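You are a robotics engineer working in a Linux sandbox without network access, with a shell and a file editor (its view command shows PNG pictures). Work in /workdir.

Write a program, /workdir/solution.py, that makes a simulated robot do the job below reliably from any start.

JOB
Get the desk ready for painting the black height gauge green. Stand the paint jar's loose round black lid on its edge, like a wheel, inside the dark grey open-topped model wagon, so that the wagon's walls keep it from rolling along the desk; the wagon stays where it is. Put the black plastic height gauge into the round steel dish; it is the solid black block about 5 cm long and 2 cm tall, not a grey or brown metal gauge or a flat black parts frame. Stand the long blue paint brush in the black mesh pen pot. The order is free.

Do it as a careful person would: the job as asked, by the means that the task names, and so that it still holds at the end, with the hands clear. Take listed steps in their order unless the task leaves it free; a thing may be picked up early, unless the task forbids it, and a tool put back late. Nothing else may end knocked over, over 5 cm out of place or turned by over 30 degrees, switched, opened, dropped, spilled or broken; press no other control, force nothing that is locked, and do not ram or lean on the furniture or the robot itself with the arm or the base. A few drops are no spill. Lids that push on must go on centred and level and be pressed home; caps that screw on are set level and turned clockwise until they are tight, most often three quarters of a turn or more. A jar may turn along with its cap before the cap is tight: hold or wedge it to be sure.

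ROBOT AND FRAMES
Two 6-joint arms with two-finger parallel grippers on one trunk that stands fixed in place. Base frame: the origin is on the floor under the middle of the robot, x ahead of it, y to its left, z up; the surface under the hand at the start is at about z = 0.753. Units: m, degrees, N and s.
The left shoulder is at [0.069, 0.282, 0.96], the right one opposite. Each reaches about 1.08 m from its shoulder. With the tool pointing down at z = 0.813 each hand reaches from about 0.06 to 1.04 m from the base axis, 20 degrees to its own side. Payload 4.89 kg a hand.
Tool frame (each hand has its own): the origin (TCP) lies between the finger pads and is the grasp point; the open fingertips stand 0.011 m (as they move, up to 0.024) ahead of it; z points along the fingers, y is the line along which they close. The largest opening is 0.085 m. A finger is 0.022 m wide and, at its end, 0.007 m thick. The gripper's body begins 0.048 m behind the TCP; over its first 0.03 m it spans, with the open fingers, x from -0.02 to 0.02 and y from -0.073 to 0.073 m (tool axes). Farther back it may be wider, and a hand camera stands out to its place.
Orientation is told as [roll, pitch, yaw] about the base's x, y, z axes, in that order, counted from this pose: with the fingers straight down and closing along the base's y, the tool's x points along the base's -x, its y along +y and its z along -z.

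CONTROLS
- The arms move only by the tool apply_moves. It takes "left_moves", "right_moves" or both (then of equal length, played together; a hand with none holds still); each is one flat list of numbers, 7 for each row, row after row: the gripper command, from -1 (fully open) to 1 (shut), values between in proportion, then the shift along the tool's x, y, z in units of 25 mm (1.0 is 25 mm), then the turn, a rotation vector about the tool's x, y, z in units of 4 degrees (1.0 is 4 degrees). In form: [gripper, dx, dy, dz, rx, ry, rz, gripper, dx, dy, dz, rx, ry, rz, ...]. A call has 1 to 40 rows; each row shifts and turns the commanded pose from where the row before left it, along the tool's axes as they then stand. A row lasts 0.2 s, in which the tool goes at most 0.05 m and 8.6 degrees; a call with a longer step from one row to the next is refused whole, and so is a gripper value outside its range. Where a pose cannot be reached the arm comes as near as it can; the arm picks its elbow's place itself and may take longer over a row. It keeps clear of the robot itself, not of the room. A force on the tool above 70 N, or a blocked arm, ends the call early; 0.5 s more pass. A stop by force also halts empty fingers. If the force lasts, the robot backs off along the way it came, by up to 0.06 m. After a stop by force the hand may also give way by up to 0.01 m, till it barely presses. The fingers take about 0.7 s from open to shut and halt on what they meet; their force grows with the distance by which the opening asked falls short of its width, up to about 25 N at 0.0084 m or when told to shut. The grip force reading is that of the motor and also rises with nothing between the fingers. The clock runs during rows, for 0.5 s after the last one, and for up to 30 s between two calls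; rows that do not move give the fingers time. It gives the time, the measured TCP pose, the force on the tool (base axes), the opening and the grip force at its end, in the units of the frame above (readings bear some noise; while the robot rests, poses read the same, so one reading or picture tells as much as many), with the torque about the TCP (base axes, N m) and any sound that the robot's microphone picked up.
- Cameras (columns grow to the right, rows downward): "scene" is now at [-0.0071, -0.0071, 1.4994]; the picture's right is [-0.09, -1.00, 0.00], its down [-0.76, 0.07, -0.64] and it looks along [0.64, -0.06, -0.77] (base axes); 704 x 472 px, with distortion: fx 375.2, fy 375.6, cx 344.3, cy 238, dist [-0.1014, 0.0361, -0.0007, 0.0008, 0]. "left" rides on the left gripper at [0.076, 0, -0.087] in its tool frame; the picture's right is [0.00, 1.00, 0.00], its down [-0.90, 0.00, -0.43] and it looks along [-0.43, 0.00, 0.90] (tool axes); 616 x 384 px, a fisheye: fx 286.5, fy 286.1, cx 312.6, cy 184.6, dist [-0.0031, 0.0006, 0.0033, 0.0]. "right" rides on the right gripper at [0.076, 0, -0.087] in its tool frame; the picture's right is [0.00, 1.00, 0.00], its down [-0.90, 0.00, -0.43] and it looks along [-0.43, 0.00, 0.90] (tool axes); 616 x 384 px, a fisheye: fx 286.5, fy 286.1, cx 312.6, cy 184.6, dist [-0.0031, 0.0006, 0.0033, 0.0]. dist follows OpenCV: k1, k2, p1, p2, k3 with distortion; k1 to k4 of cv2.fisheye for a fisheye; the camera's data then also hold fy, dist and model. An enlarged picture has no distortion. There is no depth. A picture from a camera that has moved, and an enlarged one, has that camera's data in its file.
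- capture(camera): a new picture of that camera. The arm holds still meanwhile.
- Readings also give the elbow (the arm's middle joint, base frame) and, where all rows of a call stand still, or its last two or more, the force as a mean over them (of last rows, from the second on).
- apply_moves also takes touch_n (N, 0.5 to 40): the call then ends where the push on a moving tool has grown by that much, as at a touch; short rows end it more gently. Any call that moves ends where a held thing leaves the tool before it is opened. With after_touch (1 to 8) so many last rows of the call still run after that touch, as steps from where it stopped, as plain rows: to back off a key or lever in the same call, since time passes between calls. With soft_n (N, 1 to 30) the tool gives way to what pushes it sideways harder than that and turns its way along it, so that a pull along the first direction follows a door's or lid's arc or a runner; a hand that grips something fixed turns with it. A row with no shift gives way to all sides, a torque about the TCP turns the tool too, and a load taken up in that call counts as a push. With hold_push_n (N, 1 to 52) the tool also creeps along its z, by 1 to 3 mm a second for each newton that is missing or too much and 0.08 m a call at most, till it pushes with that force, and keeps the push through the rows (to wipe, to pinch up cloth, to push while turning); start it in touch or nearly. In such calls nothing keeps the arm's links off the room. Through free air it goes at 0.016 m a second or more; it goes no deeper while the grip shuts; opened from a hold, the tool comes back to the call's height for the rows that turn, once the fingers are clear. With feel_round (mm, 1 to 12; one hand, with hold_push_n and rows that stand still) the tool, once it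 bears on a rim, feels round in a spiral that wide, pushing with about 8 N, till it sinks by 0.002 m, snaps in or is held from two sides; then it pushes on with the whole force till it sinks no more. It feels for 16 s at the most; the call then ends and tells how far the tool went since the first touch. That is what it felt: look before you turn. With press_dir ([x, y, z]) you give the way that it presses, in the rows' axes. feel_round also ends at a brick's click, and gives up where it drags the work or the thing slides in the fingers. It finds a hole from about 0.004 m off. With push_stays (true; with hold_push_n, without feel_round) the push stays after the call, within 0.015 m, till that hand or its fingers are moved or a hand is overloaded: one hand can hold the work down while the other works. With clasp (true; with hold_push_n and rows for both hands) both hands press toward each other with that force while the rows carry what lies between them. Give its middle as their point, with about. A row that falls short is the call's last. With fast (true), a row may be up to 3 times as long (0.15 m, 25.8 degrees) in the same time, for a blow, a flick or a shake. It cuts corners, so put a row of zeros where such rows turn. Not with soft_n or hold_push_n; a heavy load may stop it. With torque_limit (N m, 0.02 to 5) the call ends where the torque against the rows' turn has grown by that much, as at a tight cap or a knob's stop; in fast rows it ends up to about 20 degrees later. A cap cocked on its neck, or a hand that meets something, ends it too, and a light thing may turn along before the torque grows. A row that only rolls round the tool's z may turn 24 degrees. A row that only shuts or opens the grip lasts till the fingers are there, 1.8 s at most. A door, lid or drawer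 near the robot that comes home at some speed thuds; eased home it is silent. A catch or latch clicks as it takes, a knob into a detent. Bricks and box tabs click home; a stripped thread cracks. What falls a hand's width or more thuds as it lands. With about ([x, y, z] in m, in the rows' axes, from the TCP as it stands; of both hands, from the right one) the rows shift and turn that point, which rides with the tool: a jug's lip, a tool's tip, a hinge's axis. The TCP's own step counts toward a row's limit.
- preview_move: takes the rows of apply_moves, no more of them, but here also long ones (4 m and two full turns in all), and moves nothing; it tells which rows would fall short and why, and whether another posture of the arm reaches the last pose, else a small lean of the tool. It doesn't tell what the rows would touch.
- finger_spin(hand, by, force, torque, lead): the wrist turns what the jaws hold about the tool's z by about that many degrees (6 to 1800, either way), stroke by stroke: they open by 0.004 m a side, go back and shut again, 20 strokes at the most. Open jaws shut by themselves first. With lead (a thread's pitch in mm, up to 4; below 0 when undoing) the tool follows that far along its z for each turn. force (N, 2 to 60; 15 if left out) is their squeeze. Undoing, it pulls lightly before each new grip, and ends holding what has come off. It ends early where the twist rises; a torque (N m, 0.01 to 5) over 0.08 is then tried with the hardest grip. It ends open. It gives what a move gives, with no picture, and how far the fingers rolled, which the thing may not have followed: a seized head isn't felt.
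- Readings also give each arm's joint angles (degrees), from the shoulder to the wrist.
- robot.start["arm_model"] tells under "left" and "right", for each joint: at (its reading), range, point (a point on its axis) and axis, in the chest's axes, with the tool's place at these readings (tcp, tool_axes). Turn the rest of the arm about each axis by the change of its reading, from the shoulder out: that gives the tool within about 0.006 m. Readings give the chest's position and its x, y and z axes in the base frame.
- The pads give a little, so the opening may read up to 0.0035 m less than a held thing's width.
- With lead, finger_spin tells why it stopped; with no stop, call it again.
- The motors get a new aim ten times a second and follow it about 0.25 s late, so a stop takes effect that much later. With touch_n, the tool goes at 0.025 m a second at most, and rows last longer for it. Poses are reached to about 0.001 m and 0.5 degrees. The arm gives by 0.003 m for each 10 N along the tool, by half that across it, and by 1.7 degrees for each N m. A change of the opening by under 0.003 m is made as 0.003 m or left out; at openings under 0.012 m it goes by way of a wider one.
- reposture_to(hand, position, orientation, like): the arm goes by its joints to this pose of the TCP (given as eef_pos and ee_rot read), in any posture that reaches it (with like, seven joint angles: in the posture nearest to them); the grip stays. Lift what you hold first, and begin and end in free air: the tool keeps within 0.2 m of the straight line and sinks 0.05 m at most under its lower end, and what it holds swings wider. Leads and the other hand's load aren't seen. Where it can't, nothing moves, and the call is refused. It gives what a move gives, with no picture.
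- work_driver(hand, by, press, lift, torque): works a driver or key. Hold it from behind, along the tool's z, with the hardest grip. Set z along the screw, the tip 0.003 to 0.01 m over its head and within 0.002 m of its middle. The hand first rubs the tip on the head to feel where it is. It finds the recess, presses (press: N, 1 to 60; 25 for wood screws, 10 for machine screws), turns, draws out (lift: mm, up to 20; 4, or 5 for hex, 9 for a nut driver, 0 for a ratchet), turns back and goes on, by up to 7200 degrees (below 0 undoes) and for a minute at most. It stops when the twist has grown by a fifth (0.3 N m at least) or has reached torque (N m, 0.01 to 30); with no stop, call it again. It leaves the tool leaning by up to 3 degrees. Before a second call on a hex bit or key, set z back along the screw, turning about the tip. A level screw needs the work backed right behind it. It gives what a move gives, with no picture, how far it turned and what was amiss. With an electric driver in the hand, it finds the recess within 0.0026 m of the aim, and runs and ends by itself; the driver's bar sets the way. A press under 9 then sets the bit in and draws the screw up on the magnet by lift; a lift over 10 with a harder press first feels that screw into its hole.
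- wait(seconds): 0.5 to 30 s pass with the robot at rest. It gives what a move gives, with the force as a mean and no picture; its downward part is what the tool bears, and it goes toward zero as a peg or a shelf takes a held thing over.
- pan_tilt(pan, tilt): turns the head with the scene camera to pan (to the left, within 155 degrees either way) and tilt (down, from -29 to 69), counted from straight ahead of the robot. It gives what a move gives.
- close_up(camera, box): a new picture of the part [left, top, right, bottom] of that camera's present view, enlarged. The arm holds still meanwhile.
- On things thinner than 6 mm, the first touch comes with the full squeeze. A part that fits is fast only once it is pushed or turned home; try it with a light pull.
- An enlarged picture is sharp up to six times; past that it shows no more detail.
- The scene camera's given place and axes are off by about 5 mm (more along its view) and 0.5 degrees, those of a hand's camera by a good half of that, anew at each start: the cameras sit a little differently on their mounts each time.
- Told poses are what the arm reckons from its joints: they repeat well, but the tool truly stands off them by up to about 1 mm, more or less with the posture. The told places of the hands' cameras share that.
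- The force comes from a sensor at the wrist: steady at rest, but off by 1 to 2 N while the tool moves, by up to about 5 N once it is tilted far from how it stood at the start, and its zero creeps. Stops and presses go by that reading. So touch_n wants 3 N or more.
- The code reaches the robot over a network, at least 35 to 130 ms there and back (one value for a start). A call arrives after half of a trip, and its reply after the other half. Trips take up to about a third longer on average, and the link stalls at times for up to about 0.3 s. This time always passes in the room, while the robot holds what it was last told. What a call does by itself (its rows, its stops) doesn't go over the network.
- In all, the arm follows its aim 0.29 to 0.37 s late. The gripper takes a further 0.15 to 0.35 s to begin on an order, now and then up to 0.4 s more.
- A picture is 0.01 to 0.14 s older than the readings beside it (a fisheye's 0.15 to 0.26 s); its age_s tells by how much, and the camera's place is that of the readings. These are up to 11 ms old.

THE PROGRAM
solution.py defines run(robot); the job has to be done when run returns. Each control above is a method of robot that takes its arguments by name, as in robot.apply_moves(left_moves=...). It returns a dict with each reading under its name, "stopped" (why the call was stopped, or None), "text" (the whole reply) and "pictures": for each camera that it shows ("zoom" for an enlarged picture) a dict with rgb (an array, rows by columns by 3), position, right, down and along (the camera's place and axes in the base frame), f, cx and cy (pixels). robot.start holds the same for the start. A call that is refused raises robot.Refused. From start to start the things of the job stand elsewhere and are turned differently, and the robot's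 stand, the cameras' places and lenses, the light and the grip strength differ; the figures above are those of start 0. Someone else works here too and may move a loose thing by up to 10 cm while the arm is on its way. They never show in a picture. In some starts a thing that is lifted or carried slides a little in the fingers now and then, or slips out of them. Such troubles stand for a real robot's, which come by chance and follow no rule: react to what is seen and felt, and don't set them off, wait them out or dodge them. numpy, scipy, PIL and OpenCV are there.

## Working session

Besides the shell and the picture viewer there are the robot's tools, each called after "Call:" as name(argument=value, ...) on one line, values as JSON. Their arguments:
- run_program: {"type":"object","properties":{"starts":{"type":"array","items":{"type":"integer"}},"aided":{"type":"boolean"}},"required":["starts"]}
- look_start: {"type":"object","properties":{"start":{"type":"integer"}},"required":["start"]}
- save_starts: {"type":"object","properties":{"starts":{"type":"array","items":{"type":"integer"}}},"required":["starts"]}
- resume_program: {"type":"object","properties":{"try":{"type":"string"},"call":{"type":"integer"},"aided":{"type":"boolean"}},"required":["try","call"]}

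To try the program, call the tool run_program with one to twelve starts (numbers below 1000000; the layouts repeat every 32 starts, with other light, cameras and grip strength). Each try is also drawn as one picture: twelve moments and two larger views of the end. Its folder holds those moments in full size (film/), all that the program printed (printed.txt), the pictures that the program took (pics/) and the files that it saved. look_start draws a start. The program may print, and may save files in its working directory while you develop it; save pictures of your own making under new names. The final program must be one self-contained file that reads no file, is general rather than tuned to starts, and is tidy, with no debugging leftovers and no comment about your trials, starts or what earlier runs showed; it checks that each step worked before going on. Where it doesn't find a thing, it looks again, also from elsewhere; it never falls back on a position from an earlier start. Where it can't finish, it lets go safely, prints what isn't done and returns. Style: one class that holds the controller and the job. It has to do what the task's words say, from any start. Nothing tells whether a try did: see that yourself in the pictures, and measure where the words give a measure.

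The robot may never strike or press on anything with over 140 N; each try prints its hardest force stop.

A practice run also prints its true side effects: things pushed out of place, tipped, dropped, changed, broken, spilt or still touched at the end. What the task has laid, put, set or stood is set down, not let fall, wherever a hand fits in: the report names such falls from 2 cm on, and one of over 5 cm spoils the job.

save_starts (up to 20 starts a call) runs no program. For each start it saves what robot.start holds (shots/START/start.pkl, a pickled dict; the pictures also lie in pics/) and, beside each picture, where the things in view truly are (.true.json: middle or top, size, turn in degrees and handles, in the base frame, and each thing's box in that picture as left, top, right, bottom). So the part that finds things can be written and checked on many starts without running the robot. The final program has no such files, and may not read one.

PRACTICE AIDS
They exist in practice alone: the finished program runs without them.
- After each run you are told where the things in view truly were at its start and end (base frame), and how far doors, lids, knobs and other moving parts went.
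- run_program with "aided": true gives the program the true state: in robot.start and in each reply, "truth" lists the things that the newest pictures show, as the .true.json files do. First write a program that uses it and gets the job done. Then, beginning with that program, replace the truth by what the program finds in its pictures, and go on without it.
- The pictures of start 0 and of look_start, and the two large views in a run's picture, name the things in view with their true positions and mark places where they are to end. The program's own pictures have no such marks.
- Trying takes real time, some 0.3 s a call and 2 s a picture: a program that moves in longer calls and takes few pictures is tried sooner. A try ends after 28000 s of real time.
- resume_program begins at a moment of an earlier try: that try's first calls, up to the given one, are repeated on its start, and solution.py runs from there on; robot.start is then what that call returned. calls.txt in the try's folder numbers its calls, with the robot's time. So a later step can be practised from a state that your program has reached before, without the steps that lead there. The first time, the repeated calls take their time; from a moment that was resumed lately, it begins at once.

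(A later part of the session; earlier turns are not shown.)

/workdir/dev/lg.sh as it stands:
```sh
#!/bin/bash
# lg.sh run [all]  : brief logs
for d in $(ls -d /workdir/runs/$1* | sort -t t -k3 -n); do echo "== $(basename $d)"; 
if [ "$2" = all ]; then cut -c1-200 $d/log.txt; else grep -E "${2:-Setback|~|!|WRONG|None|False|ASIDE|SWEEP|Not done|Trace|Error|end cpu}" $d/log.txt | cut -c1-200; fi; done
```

Call:
run_program(starts=[34,37,40,42,46,48], aided=true)

```text
start 34: the program ran to its end; ended at 1849 s after 1630 calls; force stops 0; side effects: none; picture: runs/016_start34/film.png
truly, at the start (base frame, m): green paint lid middle [0.382, 0.0, 0.755], turned -90.0 degrees; open wagon floor top [0.483, 0.132, 0.765], turned -180.0 degrees; black height gauge middle [0.801, -0.231, 0.763], turned 116.0 degrees; dish top [0.504, -0.298, 0.764], turned -14.0 degrees; art brush middle [0.51, 0.446, 0.755], turned 8.0 degrees; pen pot middle [0.472, 0.253, 0.799], turned 9.0 degrees; steel parts dish middle [0.504, -0.298, 0.771], turned -14.0 degrees; open wagon middle [0.483, 0.132, 0.767], turned -180.0 degrees; green paint jar middle [0.438, -0.094, 0.77], turned -59.0 degrees; tweezers middle [0.703, 0.234, 0.757], turned -58.0 degrees; tweezers leg middle [0.705, 0.239, 0.757], turned to -0.0 degrees (shut 0.0, open 5.0)
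truly, at the end (base frame, m): green paint lid middle [0.594, 0.08, 0.766], turned -22.0 degrees; open wagon floor top [0.483, 0.132, 0.765], turned -180.0 degrees; black height gauge middle [0.476, -0.305, 0.774], turned 105.0 degrees; dish top [0.504, -0.298, 0.764], turned -14.0 degrees; art brush middle [0.554, 0.217, 0.847], turned -89.0 degrees; pen pot middle [0.552, 0.247, 0.799], turned 8.0 degrees
truly, parts that move: tweezers leg turns from 0 (shut) to 5 (open) degrees: -0 at the start, -0 to -0 on the way, -0 at the end; model shunter axle turns from 0 (shut) to 360 (open) degrees: 0 at the start, 0 to 0 on the way, 0 at the end; keyboard back arrow key slides from 0 (shut) to 4 (open) mm: -0 at the start, -0 to -0 on the way, -0 at the end; keyboard down arrow key slides from 0 (shut) to 4 (open) mm: -0 at the start, -0 to -0 on the way, -0 at the end; keyboard second ctrl key slides from 0 (shut) to 4 (open) mm: -0 at the start, -0 to -0 on the way, -0 at the end; keyboard forward arrow key slides from 0 (shut) to 4 (open) mm: -0 at the start, -0 to -0 on the way, -0 at the end; keyboard menu key slides from 0 (shut) to 4 (open) mm: -0 at the start, -0 to -0 on the way, -0 at the end; ink pad lid turns from 0 (shut) to 178 (open) degrees: 178 at the start, 178 to 178 on the way, 178 at the end

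start 37: the program ran to its end; ended at 740 s after 552 calls; force stops 1, the hardest at 70 N; side effects: open wagon tipped; open wagon was pushed out of place; open wagon was dropped, not set down; picture: runs/016_start37/film.png
truly, at the start (base frame, m): green paint lid middle [0.382, 0.0, 0.755], turned -90.0 degrees; open wagon floor top [0.451, 0.251, 0.765], turned 40.0 degrees; black height gauge middle [0.772, -0.2, 0.763], turned 101.0 degrees; dish top [0.502, -0.324, 0.764], turned 132.0 degrees; art brush middle [0.434, 0.357, 0.755], turned -22.0 degrees; pen pot middle [0.582, 0.272, 0.799], turned -95.0 degrees; open wagon middle [0.451, 0.251, 0.767], turned 40.0 degrees; tweezers middle [0.703, 0.234, 0.757], turned -58.0 degrees; green paint jar middle [0.599, 0.062, 0.77], turned -51.0 degrees; tweezers leg middle [0.705, 0.239, 0.757], turned to -0.0 degrees (shut 0.0, open 5.0); steel parts dish middle [0.502, -0.324, 0.771], turned 132.0 degrees
truly, at the end (base frame, m): green paint lid middle [0.846, 1.172, 0.005], turned -111.0 degrees; open wagon floor top [0.465, -0.405, 0.788], turned -146.0 degrees; black height gauge middle [0.474, -0.317, 0.769], turned 75.0 degrees; dish top [0.502, -0.324, 0.764], turned 132.0 degrees; art brush middle [0.58, 0.242, 0.847], turned -95.0 degrees; pen pot middle [0.582, 0.272, 0.799], turned -95.0 degrees; open wagon middle [0.465, -0.406, 0.789], turned -146.0 degrees
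truly, parts that move: tweezers leg turns from 0 (shut) to 5 (open) degrees: -0 at the start, -0 to -0 on the way, -0 at the end; open wagon axle turns from 0 (shut) to 360 (open) degrees: 5.7 at the start, 5.7 to 5.7 on the way, 5.7 at the end; open wagon axle turns from 0 (shut) to 360 (open) degrees: 5.8 at the start, 5.8 to 5.8 on the way, 5.8 at the end; keyboard back arrow key slides from 0 (shut) to 4 (open) mm: -0 at the start, -0 to -0 on the way, -0 at the end; keyboard down arrow key slides from 0 (shut) to 4 (open) mm: -0 at the start, -0 to -0 on the way, -0 at the end; keyboard second ctrl key slides from 0 (shut) to 4 (open) mm: -0 at the start, -0 to -0 on the way, -0 at the end; keyboard forward arrow key slides from 0 (shut) to 4 (open) mm: -0 at the start, -0 to -0 on the way, -0 at the end; keyboard menu key slides from 0 (shut) to 4 (open) mm: -0 at the start, -0 to -0 on the way, -0 at the end

start 40: the program ran to its end; ended at 1424 s after 1220 calls; force stops 0; side effects: open wagon tipped; open wagon was pushed out of place; open wagon was dropped, not set down; picture: runs/016_start40/film.png
truly, at the start (base frame, m): green paint lid middle [0.382, 0.05, 0.755], turned -90.0 degrees; open wagon floor top [0.42, 0.223, 0.765], turned -115.0 degrees; black height gauge middle [0.691, -0.075, 0.763], turned -22.0 degrees; dish top [0.578, -0.475, 0.764], turned 63.0 degrees; art brush middle [0.439, 0.448, 0.755], turned -17.0 degrees; pen pot middle [0.593, 0.469, 0.799], turned -1.0 degrees; green paint jar middle [0.466, -0.183, 0.77], turned 71.0 degrees; tweezers middle [0.703, 0.284, 0.757], turned -58.0 degrees; open wagon middle [0.42, 0.223, 0.767], turned -115.0 degrees; studded height gauge middle [0.766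, 0.034, 0.759], turned -82.0 degrees; scratched height gauge middle [0.745, 0.069, 0.759], turned 180.0 degrees; tweezers leg middle [0.705, 0.289, 0.757], turned to -0.0 degrees (shut 0.0, open 5.0); zip bag middle [0.813, -0.052, 0.754], its own corners [[0.786, -0.029, 0.753], [0.794, -0.081, 0.754], [0.839, -0.074, 0.754], [0.832, -0.023, 0.753]], 100% lying open; grey height gauge middle [0.786, 0.076, 0.76], turned -53.0 degrees; leaflet bag middle [0.832, -0.069, 0.753], its own corners [[0.792, -0.027, 0.753], [0.787, -0.105, 0.753], [0.871, -0.11, 0.753], [0.876, -0.033, 0.753]], 100% lying open; brown height gauge middle [0.82, 0.079, 0.761], turned 0.0 degrees
truly, at the end (base frame, m): green paint lid middle [0.392, -0.395, 0.755], turned -32.0 degrees; open wagon floor top [0.425, -0.691, 0.766], turned 160.0 degrees; black height gauge middle [0.691, -0.075, 0.763], turned -22.0 degrees; dish top [0.578, -0.475, 0.764], turned 63.0 degrees; art brush middle [0.596, 0.439, 0.847], turned -74.0 degrees; pen pot middle [0.593, 0.469, 0.799], turned -1.0 degrees
truly, parts that move: tweezers leg turns from 0 (shut) to 5 (open) degrees: -0 at the start, -0 to -0 on the way, -0 at the end; open wagon axle turns from 0 (shut) to 360 (open) degrees: -5.4 at the start, -5.4 to -5.4 on the way, -5.4 at the end; open wagon axle turns from 0 (shut) to 360 (open) degrees: -5.6 at the start, -5.6 to -5.6 on the way, -5.6 at the end; open wagon axle turns from 0 (shut) to 360 (open) degrees: -5.4 at the start, -5.4 to -5.4 on the way, -5.4 at the end; open wagon axle turns from 0 (shut) to 360 (open) degrees: -5.6 at the start, -5.6 to -5.6 on the way, -5.6 at the end; model shunter axle turns from 0 (shut) to 360 (open) degrees: 0 at the start, 0 to 0 on the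 way, 0 at the end; model shunter axle turns from 0 (shut) to 360 (open) degrees: 0 at the start, 0 to 0 on the way, 0 at the end; speed knob turns from 0 (shut) to 270 (open) degrees: 0 at the start, 0 to 0 on the way, 0 at the end

start 42: the program ran to its end; ended at 800 s after 759 calls; force stops 0; side effects: open wagon tipped; paint/cap on the floor; open wagon was pushed out of place; open wagon was dropped, not set down; picture: runs/016_start42/film.png
truly, at the start (base frame, m): green paint lid middle [0.432, 0.0, 0.755], turned -90.0 degrees; open wagon floor top [0.507, -0.077, 0.765], turned 3.0 degrees; black height gauge middle [0.875, -0.232, 0.763], turned -170.0 degrees; dish top [0.578, -0.511, 0.764], turned 92.0 degrees; art brush middle [0.576, 0.166, 0.755], turned -128.0 degrees; pen pot middle [0.656, 0.385, 0.799], turned -41.0 degrees; green paint jar middle [0.62, -0.278, 0.77], turned 137.0 degrees; open wagon middle [0.507, -0.077, 0.767], turned 3.0 degrees; tweezers middle [0.753, 0.234, 0.757], turned -58.0 degrees; tweezers leg middle [0.755, 0.239, 0.757], turned to -0.0 degrees (shut 0.0, open 5.0); steel parts dish middle [0.578, -0.511, 0.771], turned 92.0 degrees
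truly, at the end (base frame, m): green paint lid middle [0.229, 1.607, 0.016], turned -32.0 degrees; black height gauge middle [0.916, -0.231, 0.763], turned -170.0 degrees; dish top [0.578, -0.511, 0.764], turned 92.0 degrees; art brush middle [0.658, 0.356, 0.847], turned -84.0 degrees; pen pot middle [0.656, 0.385, 0.799], turned -41.0 degrees
truly, parts that move: tweezers leg turns from 0 (shut) to 5 (open) degrees: -0 at the start, -0 to -0 on the way, -0 at the end; open wagon axle turns from 0 (shut) to 360 (open) degrees: -0 at the start, -0 to 2.3 on the way, 2.3 at the end; keyboard second ctrl key slides from 0 (shut) to 4 (open) mm: -0 at the start, -0 to -0 on the way, -0 at the end; keyboard back arrow key slides from 0 (shut) to 4 (open) mm: -0 at the start, -0 to -0 on the way, -0 at the end; keyboard menu key slides from 0 (shut) to 4 (open) mm: -0 at the start, -0 to -0 on the way, -0 at the end; keyboard down arrow key slides from 0 (shut) to 4 (open) mm: -0 at the start, -0 to -0 on the way, -0 at the end; keyboard fn key slides from 0 (shut) to 4 (open) mm: -0 at the start, -0 to -0 on the way, -0 at the end; keyboard second shift key slides from 0 (shut) to 4 (open) mm: -0 at the start, -0 to -0 on the way, -0 at the end

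start 46: the program ran to its end; ended at 613 s after 528 calls; force stops 0; side effects: open wagon was pushed out of place; open wagon was dropped, not set down; picture: runs/016_start46/film.png
truly, at the start (base frame, m): green paint lid middle [0.382, 0.05, 0.755], turned -90.0 degrees; open wagon floor top [0.566, 0.179, 0.765], turned 93.0 degrees; black height gauge middle [0.662, 0.052, 0.763], turned -22.0 degrees; dish top [0.579, -0.459, 0.764], turned 92.0 degrees; art brush middle [0.477, 0.104, 0.755], turned -89.0 degrees; pen pot middle [0.625, 0.464, 0.799], turned -132.0 degrees; tweezers middle [0.703, 0.284, 0.757], turned -58.0 degrees; tweezers leg middle [0.705, 0.289, 0.757], turned to -0.0 degrees (shut 0.0, open 5.0); open wagon middle [0.566, 0.179, 0.767], turned 93.0 degrees; green paint jar middle [0.483, -0.073, 0.77], turned 25.0 degrees; cross screwdriver middle [0.82, 0.46, 0.765], turned -4.0 degrees; scratched height gauge middle [0.745, 0.069, 0.759], turned 180.0 degrees; blister pack middle [0.843, 0.169, 0.756], turned -96.0 degrees; pencil middle [0.86, 0.425, 0.754], turned 1.0 degrees; grey height gauge middle [0.786, 0.076, 0.76], turned -53.0 degrees; brown height gauge middle [0.82, 0.079, 0.761], turned 0.0 degrees
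truly, at the end (base frame, m): green paint lid middle [0.646, -0.414, 0.755], turned 111.0 degrees; open wagon floor top [0.477, -0.394, 0.765], turned 175.0 degrees; black height gauge middle [0.564, -0.43, 0.774], turned 30.0 degrees; dish top [0.579, -0.459, 0.764], turned 92.0 degrees; art brush middle [0.633, 0.435, 0.847], turned -77.0 degrees; pen pot middle [0.625, 0.464, 0.799], turned -132.0 degrees; open wagon middle [0.477, -0.394, 0.767], turned 175.0 degrees
truly, parts that move: tweezers leg turns from 0 (shut) to 5 (open) degrees: -0 at the start, -0 to -0 on the way, -0 at the end; open wagon axle turns from 0 (shut) to 360 (open) degrees: -0 at the start, -0 to -0 on the way, -0 at the end; open wagon axle turns from 0 (shut) to 360 (open) degrees: -0 at the start, -0 to -0 on the way, -0 at the end; open wagon axle turns from 0 (shut) to 360 (open) degrees: 5.1 at the start, 5.1 to 5.1 on the way, 5.1 at the end; model shunter axle turns from 0 (shut) to 360 (open) degrees: 0 at the start, 0 to 0 on the way, 0 at the end; model shunter axle turns from 0 (shut) to 360 (open) degrees: 0 at the start, 0 to 0 on the way, 0 at the end; speed knob turns from 0 (shut) to 270 (open) degrees: 0 at the start, 0 to 0 on the way, 0 at the end; direction slider slides from 0 (shut) to 18 (open) mm: 18 at the start, 18 to 18 on the way, 18 at the end

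start 48: the program ran to its end; ended at 805 s after 632 calls; force stops 0; side effects: open wagon was pushed out of place; open wagon was dropped, not set down; picture: runs/016_start48/film.png
truly, at the start (base frame, m): green paint lid middle [0.382, -0.05, 0.755], turned -90.0 degrees; open wagon floor top [0.581, -0.167, 0.765], turned -46.0 degrees; black height gauge middle [0.779, -0.273, 0.763], turned -133.0 degrees; dish top [0.492, -0.422, 0.764], turned -132.0 degrees; art brush middle [0.438, 0.307, 0.755], turned 140.0 degrees; pen pot middle [0.602, 0.271, 0.801], turned -87.0 degrees; tweezers middle [0.703, 0.184, 0.757], turned -58.0 degrees; tweezers leg middle [0.705, 0.189, 0.757], turned to -0.0 degrees (shut 0.0, open 5.0); green paint jar middle [0.387, -0.262, 0.77], turned 22.0 degrees; open wagon middle [0.581, -0.167, 0.767], turned -46.0 degrees; sprue offcut middle [0.478, -0.42, 0.765], turned -97.0 degrees; steel parts dish middle [0.492, -0.422, 0.771], turned -132.0 degrees; scratched height gauge middle [0.745, -0.031, 0.759], turned 180.0 degrees; desk lamp head middle [0.966, 0.129, 1.17], turned to -0.0 degrees (shut -25.0, open 50.0); grey height gauge middle [0.786, -0.024, 0.76], turned -53.0 degrees; studded height gauge middle [0.766, -0.066, 0.759], turned -82.0 degrees
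truly, at the end (base frame, m): green paint lid middle [0.385, 0.398, 0.778], turned -177.0 degrees; open wagon floor top [0.407, 0.395, 0.765], turned -1.0 degrees; black height gauge middle [0.495, -0.391, 0.774], turned 180.0 degrees; dish top [0.492, -0.422, 0.764], turned -132.0 degrees; art brush middle [0.601, 0.241, 0.848], turned -89.0 degrees; pen pot middle [0.602, 0.271, 0.801], turned -87.0 degrees; open wagon middle [0.407, 0.395, 0.767], turned -1.0 degrees; sprue offcut middle [0.478, -0.42, 0.765], turned -97.0 degrees; steel parts dish middle [0.492, -0.422, 0.771], turned -132.0 degrees
truly, parts that move: tweezers leg turns from 0 (shut) to 5 (open) degrees: -0 at the start, -0 to -0 on the way, -0 at the end; desk lamp head turns from -25 (shut) to 50 (open) degrees: -0 at the start, -0 to -0 on the way, -0 at the end; open wagon axle turns from 0 (shut) to 360 (open) degrees: 5.9 at the start, 5.9 to 5.9 on the way, 5.9 at the end; keyboard menu key slides from 0 (shut) to 4 (open) mm: -0 at the start, -0 to -0 on the way, -0 at the end; keyboard second ctrl key slides from 0 (shut) to 4 (open) mm: -0 at the start, -0 to -0 on the way, -0 at the end; keyboard fn key slides from 0 (shut) to 4 (open) mm: -0 at the start, -0 to -0 on the way, -0 at the end; keyboard back arrow key slides from 0 (shut) to 4 (open) mm: -0 at the start, -0 to -0 on the way, -0 at the end; keyboard second alt key slides from 0 (shut) to 4 (open) mm: -0 at the start, -0 to -0 on the way, -0 at the end
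```

```bash
cd /workdir; for n in 46 48; do dev/lg.sh 016_start$n "DROP|FREE|DRAG|Setback|!|ASIDE|SWEEP|shut|Trace|Error|~ truth|check lid|see .* (lid|wheel)" | grep -v "forced drop" | cut -c1-150 | head -26; done
```

```text
== 016_start46
[44 39s] see scene lid 0.92 (0.384 0.049 0) err +1.8 -0.8 +0
[53 51s] see right lid 0.99 (0.382 0.050 0) err -0.2 +0.0 +0
[55 53s] DRAG right lid
[56 54s] shut right 0.0
[59 58s] see right lid 1.00 (0.382 0.051 0) err -0.2 +0.8 +0
   ~ truth 63 stow_lid>pick>drag green paint lid [0.382, 0.05, 0.755] -> [0.43, 0.05, 0.755] -90.0 0
Setback: there was no room for the fingers beside the lid.
[77 79s] see scene lid 0.78 (0.432 0.049 0) err +1.6 -1.4 +0
[87 90s] check lid 2 False [0.43, 0.05, 0.755] 0
[91 97s] see right lid 0.94 (0.430 0.050 0) err +0.5 +0.2 +0
[96 106s] shut right 0.032
[107 124s] shut left 0.0109
[118 149s] DROP wheel stood [ 0.458 -0.22   0.75 ]
[139 167s] check lid 2 False [0.457, -0.22, 0.766] 93
[158 167s] see scene wheel 0.88 (0.456 -0.218 168) err -1.3 +2.2 -7
[162 180s] see right wheel 0.87 (0.456 -0.220 168) err -0.9 +0.1 -7
[167 191s] shut right 0.0109
   ~ truth 178 put_in>release>move green paint lid [0.566, 0.18, 0.781] -> [0.566, 0.18, 0.831] -84.0 90
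   ~ truth 178 put_in>release>move open wagon floor [0.566, 0.179, 0.765] -> [0.566, 0.179, 0.815] 95.0 None
   ~ truth 180 _run_code>stand_back>park green paint lid [0.566, 0.18, 0.831] -> [0.397, -0.399, 1.186] 2.0 90
   ~ truth 180 _run_code>stand_back>park open wagon floor [0.566, 0.179, 0.815] -> [0.422, -0.399, 1.17] -180.0 None
[181 214s] check lid 1 False [0.397, -0.399, 1.186] 90
[186 222s] check lid 2 False [0.396, -0.399, 1.186] 90
Setback: the lid has not stayed in the wagon.
[204 236s] check lid 2 False [0.395, -0.399, 1.186] 90
== 016_start48
[44 41s] see scene lid 0.94 (0.383 -0.051 0) err +0.5 -1.4 +0
[52 54s] see left lid 0.99 (0.382 -0.050 0) err -0.4 +0.1 +0
[57 63s] shut left 0.032
[68 80s] shut right 0.0108
[79 104s] DROP wheel stood [0.45 0.06 0.75]
[99 122s] check lid 2 False [0.452, 0.059, 0.766] 90
[106 122s] see scene wheel 1.00 (0.451 0.058 6) err -1.4 -1.3 +3
[110 131s] see left wheel 0.93 (0.452 0.060 4) err -0.4 +0.7 +1
[115 142s] shut left 0.0108
   ~ truth 126 put_in>release>move green paint lid [0.589, -0.175, 0.781] -> [0.589, -0.175, 0.831] -45.0 90
   ~ truth 126 put_in>release>move open wagon floor [0.582, -0.167, 0.765] -> [0.582, -0.167, 0.815] -46.0 None
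   ~ truth 128 _run_code>stand_back>park green paint lid [0.589, -0.175, 0.831] -> [0.393, 0.398, 1.185] 179.0 90
   ~ truth 128 _run_code>stand_back>park open wagon floor [0.582, -0.167, 0.815] -> [0.419, 0.398, 1.169] 0.0 None
[129 165s] check lid 1 False [0.393, 0.398, 1.185] 90
[134 173s] check lid 2 False [0.393, 0.398, 1.185] 90
Setback: the lid has not stayed in the wagon.
[151 187s] check lid 2 False [0.393, 0.398, 1.185] 90
[151 187s] FREE [ 0.585 -0.17   2.349] [0.393, 0.398, 1.185]
[157 202s] shut right 0.0
Setback: the lid is not properly in the right hand.
[179 226s] check lid 2 False [0.393, 0.398, 1.185] 90
[179 226s] FREE [ 0.585 -0.17   2.349] [0.393, 0.398, 1.185]
[185 240s] shut right 0.0
Setback: the lid is not properly in the right hand.
[207 263s] check lid 2 False [0.393, 0.398, 1.185] 90
```

```bash
cd /workdir && dev/lg.sh 016_start34 "DROP|FREE|DRAG|Setback|!|ASIDE|SWEEP|shut|Trace|Error|~ truth|see .* (lid|wheel)" | grep -v "forced drop" | cut -c1-130 | head -44; for n in 37 40 42 46 48; do dev/lg.sh 016_start$n "DRAG|truth.*drag|see .* wheel [0-9]|stood" | cut -c1-150 | head -9; done
```

```text
== 016_start34
[37 37s] see scene lid 0.94 (0.380 -0.000 0) err -2.3 -0.4 +0
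[47 49s] see right lid 0.97 (0.383 0.000 0) err +0.9 +0.1 +0
[52 58s] shut right 0.032
[63 76s] shut left 0.0112
[74 98s] DROP wheel stood [0.592 0.08  0.75 ]
   ~ truth 91 is_stowed>look_down>travel pen pot [0.472, 0.253, 0.799] -> [0.552, 0.247, 0.799] 8.0 0
[112 116s] SWEEP lid
[116 129s] see right lid None 
[121 136s] see left lid None 
[126 142s] see right lid None 
[129 145s] see right lid None 
[134 152s] see left lid None 
[139 159s] see right lid None 
[144 165s] see left lid None 
[149 171s] see right lid None 
[154 177s] see left lid None 
[159 183s] see right lid None 
[159 183s] SWEEP wheel
[162 187s] see right wheel None 
[165 190s] see right wheel None 
[168 194s] see right wheel None 
[171 197s] see right wheel None 
[176 203s] see left wheel 0.77 (0.595 0.080 159) err +0.5 -0.1 +1
[181 210s] see right wheel None 
[186 216s] see left wheel None 
[191 222s] see right wheel None 
[196 229s] see left wheel None 
[199 232s] see left wheel None 
[202 235s] see left wheel 0.79 (0.596 0.080 159) err +1.7 -0.5 +1
Setback: the right hand has no clear way.
[242 254s] see scene wheel None 
[242 254s] SWEEP lid
[246 267s] see right lid None 
[251 274s] see left lid None 
[256 280s] see right lid None 
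[259 283s] see right lid None 
[264 290s] see left lid None 
[269 297s] see right lid None 
[274 303s] see left lid None 
[279 309s] see right lid None 
[284 315s] see left lid None 
[289 322s] see right lid None 
[289 322s] SWEEP wheel
== 016_start37
[74 99s] DROP wheel stood [0.532 0.    0.75 ]
[113 117s] see scene wheel 0.84 (0.531 0.001 16) err -2.8 +0.0 -8
[117 132s] see right wheel 0.87 (0.532 0.000 22) err -1.7 -0.7 -2
[270 327s] DRAG right gauge
   ~ truth 271 pick>drag>grip green paint lid [0.527, 0.419, 0.016] -> [0.755, 0.908, 0.016] -114.0 90
   ~ truth 278 stow_gauge>pick>drag black height gauge [0.772, -0.2, 0.763] -> [0.793, -0.196, 0.758] 101.0 123
[337 422s] DRAG left brush
   ~ truth 345 stow_brush>pick>drag art brush [0.434, 0.357, 0.755] -> [0.44, 0.356, 0.755] -21.0 11
== 016_start40
[51 53s] DRAG right lid
   ~ truth 59 stow_lid>pick>drag green paint lid [0.382, 0.05, 0.755] -> [0.431, 0.05, 0.755] -90.0 0
[114 149s] DROP wheel stood [ 0.564 -0.14   0.75 ]
[154 168s] see scene wheel 0.89 (0.565 -0.139 12) err -0.8 +0.5 -5
[158 182s] see right wheel 0.90 (0.567 -0.139 16) err +0.6 +0.3 -1
== 016_start42
[51 51s] DRAG left lid
   ~ truth 59 stow_lid>pick>drag green paint lid [0.432, 0.0, 0.755] -> [0.475, 0.0, 0.755] -90.0 0
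[114 142s] DROP wheel stood [ 0.602 -0.04   0.75 ]
[139 160s] see scene wheel 0.90 (0.598 -0.040 155) err -3.0 +0.4 +5
[143 168s] see left wheel 0.81 (0.601 -0.041 151) err +0.5 -1.0 +1
[268 328s] DRAG right gauge
   ~ truth 276 stow_gauge>pick>drag black height gauge [0.875, -0.232, 0.763] -> [0.916, -0.231, 0.763] -170.0 0
== 016_start46
[55 53s] DRAG right lid
   ~ truth 63 stow_lid>pick>drag green paint lid [0.382, 0.05, 0.755] -> [0.43, 0.05, 0.755] -90.0 0
[118 149s] DROP wheel stood [ 0.458 -0.22   0.75 ]
[158 167s] see scene wheel 0.88 (0.456 -0.218 168) err -1.3 +2.2 -7
[162 180s] see right wheel 0.87 (0.456 -0.220 168) err -0.9 +0.1 -7
[291 343s] DRAG right gauge
   ~ truth 299 stow_gauge>pick>drag black height gauge [0.662, 0.052, 0.763] -> [0.703, 0.052, 0.763] -22.0 0
== 016_start48
[79 104s] DROP wheel stood [0.45 0.06 0.75]
[106 122s] see scene wheel 1.00 (0.451 0.058 6) err -1.4 -1.3 +3
[110 131s] see left wheel 0.93 (0.452 0.060 4) err -0.4 +0.7 +1
[263 335s] DRAG right gauge
   ~ truth 271 stow_gauge>pick>drag black height gauge [0.779, -0.273, 0.763] -> [0.785, -0.27, 0.763] -133.0 0
[355 448s] DRAG left brush
   ~ truth 363 stow_brush>pick>drag art brush [0.438, 0.307, 0.755] -> [0.443, 0.31, 0.754] 140.0 54
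```

```bash
cd /workdir && ls && wc -l src/*.py && cat src/a_head.py && cat build.sh
```

```text
__pycache__
build.sh
dev
pics
runs
shots
solution.py
src
src_007
src_012
src_013
start0
view
  173 src/a_head.py
  318 src/b_motion.py
   73 src/c_calib.py
  219 src/d_find.py
  224 src/e_look.py
  401 src/f_job.py
 1408 total
"""Gets the desk ready for painting: lid into the wagon, gauge into the dish, brush into the pot.

The head camera surveys the desk and the hand cameras measure each thing just before it is
touched. Lengths are in metres and angles in radians, in the base frame unless noted.
A pose is a pair of the TCP's place and the matrix whose columns are the tool's axes.
A thing's place is its x, y and yaw. A ball is its x, y, z and radius.
"""
import itertools
from collections import namedtuple

import cv2
import numpy as np
from scipy import ndimage, optimize
from scipy.spatial.transform import Rotation

HANDS = ("left", "right")
SIDE = {"left": 1.0, "right": -1.0}
OTHER = {"left": "right", "right": "left"}
UP = np.array([0.0, 0.0, 1.0])
FINGERS_DOWN = np.diag([-1.0, 1.0, -1.0])
WIDEST, FINGER_WIDTH = 0.085, 0.022
HAND_CAMERA = np.array([0.076, 0.0, -0.087])

DESK = 0.750
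MAT = DESK + 0.003
CLUTTER = DESK + 0.060
WORK_MIDDLE, WORK_REACH = np.array([0.62, 0.0, DESK]), np.array([0.33, 0.64])

LID_RADIUS, LID_THICKNESS = 0.016, 0.011
WAGON_LENGTH, WAGON_WIDTH, WAGON_FLOOR, WAGON_TOP = 0.084, 0.030, DESK + 0.015, DESK + 0.029
GAUGE_LENGTH, GAUGE_WIDTH, GAUGE_HEIGHT = 0.037, 0.014, 0.020
DISH_RADIUS, DISH_FLOOR_RADIUS, DISH_FLOOR, DISH_TOP = 0.0745, 0.062, DESK + 0.014, DESK + 0.042
POT_RADIUS, POT_FLOOR, POT_TOP = 0.039, DESK + 0.007, DESK + 0.098
JAR_TOP = DESK + 0.040
BRUSH_LENGTH, BRUSH_HANDLE, BRUSH_RADIUS = 0.225, 0.166, 0.0045

# A thing shows its feature at height z and looks the same after a turn by its period (0: any turn).
# It stands on its floor, within its length, width and height. A match that scores under least is
# not that thing. The wheel is the lid when it stands on its edge.
Kind = namedtuple("Kind", "feature z period floor length width height least")
KINDS = {"wagon": Kind("solid", DESK + 0.020, np.pi, DESK, 0.104, 0.038, WAGON_TOP - DESK, 0.7),
         "pot": Kind("solid", POT_FLOOR, 0, DESK, 0.082, 0.082, POT_TOP - DESK, 0.55),
         "dish": Kind(None, DISH_FLOOR, 0, DESK, 0.152, 0.152, DISH_TOP - DESK, 0.7),
         "jar": Kind("green", JAR_TOP - 0.006, 0, DESK, 0.036, 0.036, JAR_TOP - DESK, 0.64),
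         "lid": Kind("grey", DESK + LID_THICKNESS, 0, DESK, 0.034, 0.034, LID_THICKNESS, 0.72),
         "wheel": Kind("grey", DESK + LID_RADIUS, np.pi, DESK, 0.034, 0.014, 2 * LID_RADIUS, 0.7),
         "brush": Kind("blue", DESK + BRUSH_RADIUS, 2 * np.pi, DESK, BRUSH_LENGTH, 0.01, 0.01, 0.6),
         "gauge": Kind("solid", MAT + 0.01, np.pi, MAT, 0.048, 0.022, GAUGE_HEIGHT, 0.65)}
SMALL = ("lid", "wheel", "gauge")
HOMES = {"lid": "wagon", "gauge": "dish", "brush": "pot"}
ATTEMPTS = 6

# The brush's slope, and the height of its handle's end and its distance from the pot's axis:
# carried level, turned up beside the pot, over the pot and standing in it.
BRUSH_STAGES = (0.0, DESK + 0.06, 0.07), (1.2, POT_TOP + 0.02, 0.06), (1.33, POT_TOP + 0.022, 0.0), (1.33, POT_FLOOR, 0.0)

# The openings between which the fingers hold each thing properly.
GRIPS = {"lid": (0.027, 0.036), "wheel": (0.006, 0.016), "gauge": (0.006, 0.026), "brush": (0.002, 0.014)}

# What a hand holds, with balls that cover it in the tool's frame.
Load = namedtuple("Load", "name balls")


def ramp(values, low, high):
    """0 at low, 1 at high and level beyond them."""
    return np.clip((values - low) / (high - low), 0, 1)


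def turn(vector):
    """The rotation matrix of a rotation vector."""
    return cv2.Rodrigues(np.asarray(vector, float))[0]


def turn_between(first, second):
    """The rotation vector that takes the first axes to the second, in the first axes."""
    return Rotation.from_matrix(first.T @ second).as_rotvec()


def wrap(angle, period=2 * np.pi):
    return (angle + period / 2) % period - period / 2


def heading(yaw, slope=0.0):
    return np.array([np.cos(yaw) * np.cos(slope), np.sin(yaw) * np.cos(slope), np.sin(slope)])


def at(place, z):
    return np.array([place[0], place[1], z])


def apart(first, second):
    """The distance between two places on the desk."""
    return float(np.hypot(first[0] - second[0], first[1] - second[1]))


def shifted(pose, shift):
    return pose[0] + shift, pose[1]


def alike(first, second, distance, angle):
    """Whether two poses differ by no more than that."""
    return np.linalg.norm(first[0] - second[0]) < distance and np.linalg.norm(turn_between(first[1], second[1])) < angle


def aside(first, second):
    """About how far a hand moves sideways from one pose to the other."""
    return apart(first[0], second[0]) + 0.1 * np.linalg.norm(turn_between(first[1], second[1]))


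def tool_axes(yaw, lean=(0.0, 0.0, 0.0)):
    """The fingers down, turned by yaw and then tilted by the level rotation vector lean."""
    return turn(lean) @ turn(yaw * UP) @ FINGERS_DOWN


def yaw_and_lean(axes):
    hinge = np.cross(-UP, axes[:, 2])
    sine = np.linalg.norm(hinge)
    lean = hinge * np.arctan2(sine, -axes[2, 2]) / max(sine, 1e-9)
    upright = turn(-lean) @ axes @ FINGERS_DOWN
    return np.arctan2(upright[1, 0], upright[0, 0]), lean


def fingertip(opening):
    """How far the fingertips stand ahead of the TCP; they swing forward as they shut."""
    return 0.0572 * np.sqrt(1 - (opening / 0.1143 - 0.094) ** 2) - 0.0327


def touching(point, axes, opening):
    """The pose in which the fingertips, at that opening, just touch a level surface at a point."""
    return point - fingertip(opening) * axes[:, 2] + FINGER_WIDTH / 2 * abs(axes[2, 0]) * UP, axes


def project(view, points):
    """The pixels of points in a picture without distortion."""
    local = (np.asarray(points) - view["position"]) @ view["axes"]
    return view["f"] * local[..., :2] / np.maximum(local[..., 2:], 1e-3) + view["centre"]


def cast(view, pixels, z):
    """The points at height z that these pixels show."""
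    flat = (np.asarray(pixels, float) - view["centre"]) / view["f"]
    rays = np.concatenate([flat, np.ones_like(flat[..., :1])], -1) @ view["axes"].T
    return view["position"] + rays * (z - view["position"][2]) / rays[..., 2:]


def reframed(view, origin, axes=np.eye(3)):
    """The same view, told in the frame with that origin and those axes."""
    return {**view, "position": (view["position"] - origin) @ axes, "axes": axes.T @ view["axes"]}


def circle(centre, radius, count=48):
    angles = np.arange(count) * 2 * np.pi / count
    return np.asarray(centre) + radius * np.stack([np.cos(angles), np.sin(angles), 0 * angles], 1)


def hoop(centre, radius, thickness):
    """Balls in a level circle."""
    return np.column_stack([circle(centre, radius, 64), np.full(64, thickness)])


def lattice(centre, reach, step, z):
    """Evenly spaced points at height z, within reach of a centre along x and y."""
    spans = [middle + step * np.arange(-int(span / step), int(span / step) + 1)
             for middle, span in zip(centre, np.broadcast_to(reach, 2))]
    return np.stack(np.meshgrid(*spans, [z]), -1).reshape(-1, 3)


def beads(first, last, radius):
    """Balls in a row that cover a rod."""
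    count = 1 + int(np.ceil(np.linalg.norm(np.subtract(last, first)) / max(radius, 0.008)))
    return np.column_stack([np.linspace(first, last, count), np.full(count, radius)])


#!/bin/bash
cd /workdir; cat src/*.py $1 > solution.py; python3 -m py_compile solution.py && wc solution.py
```

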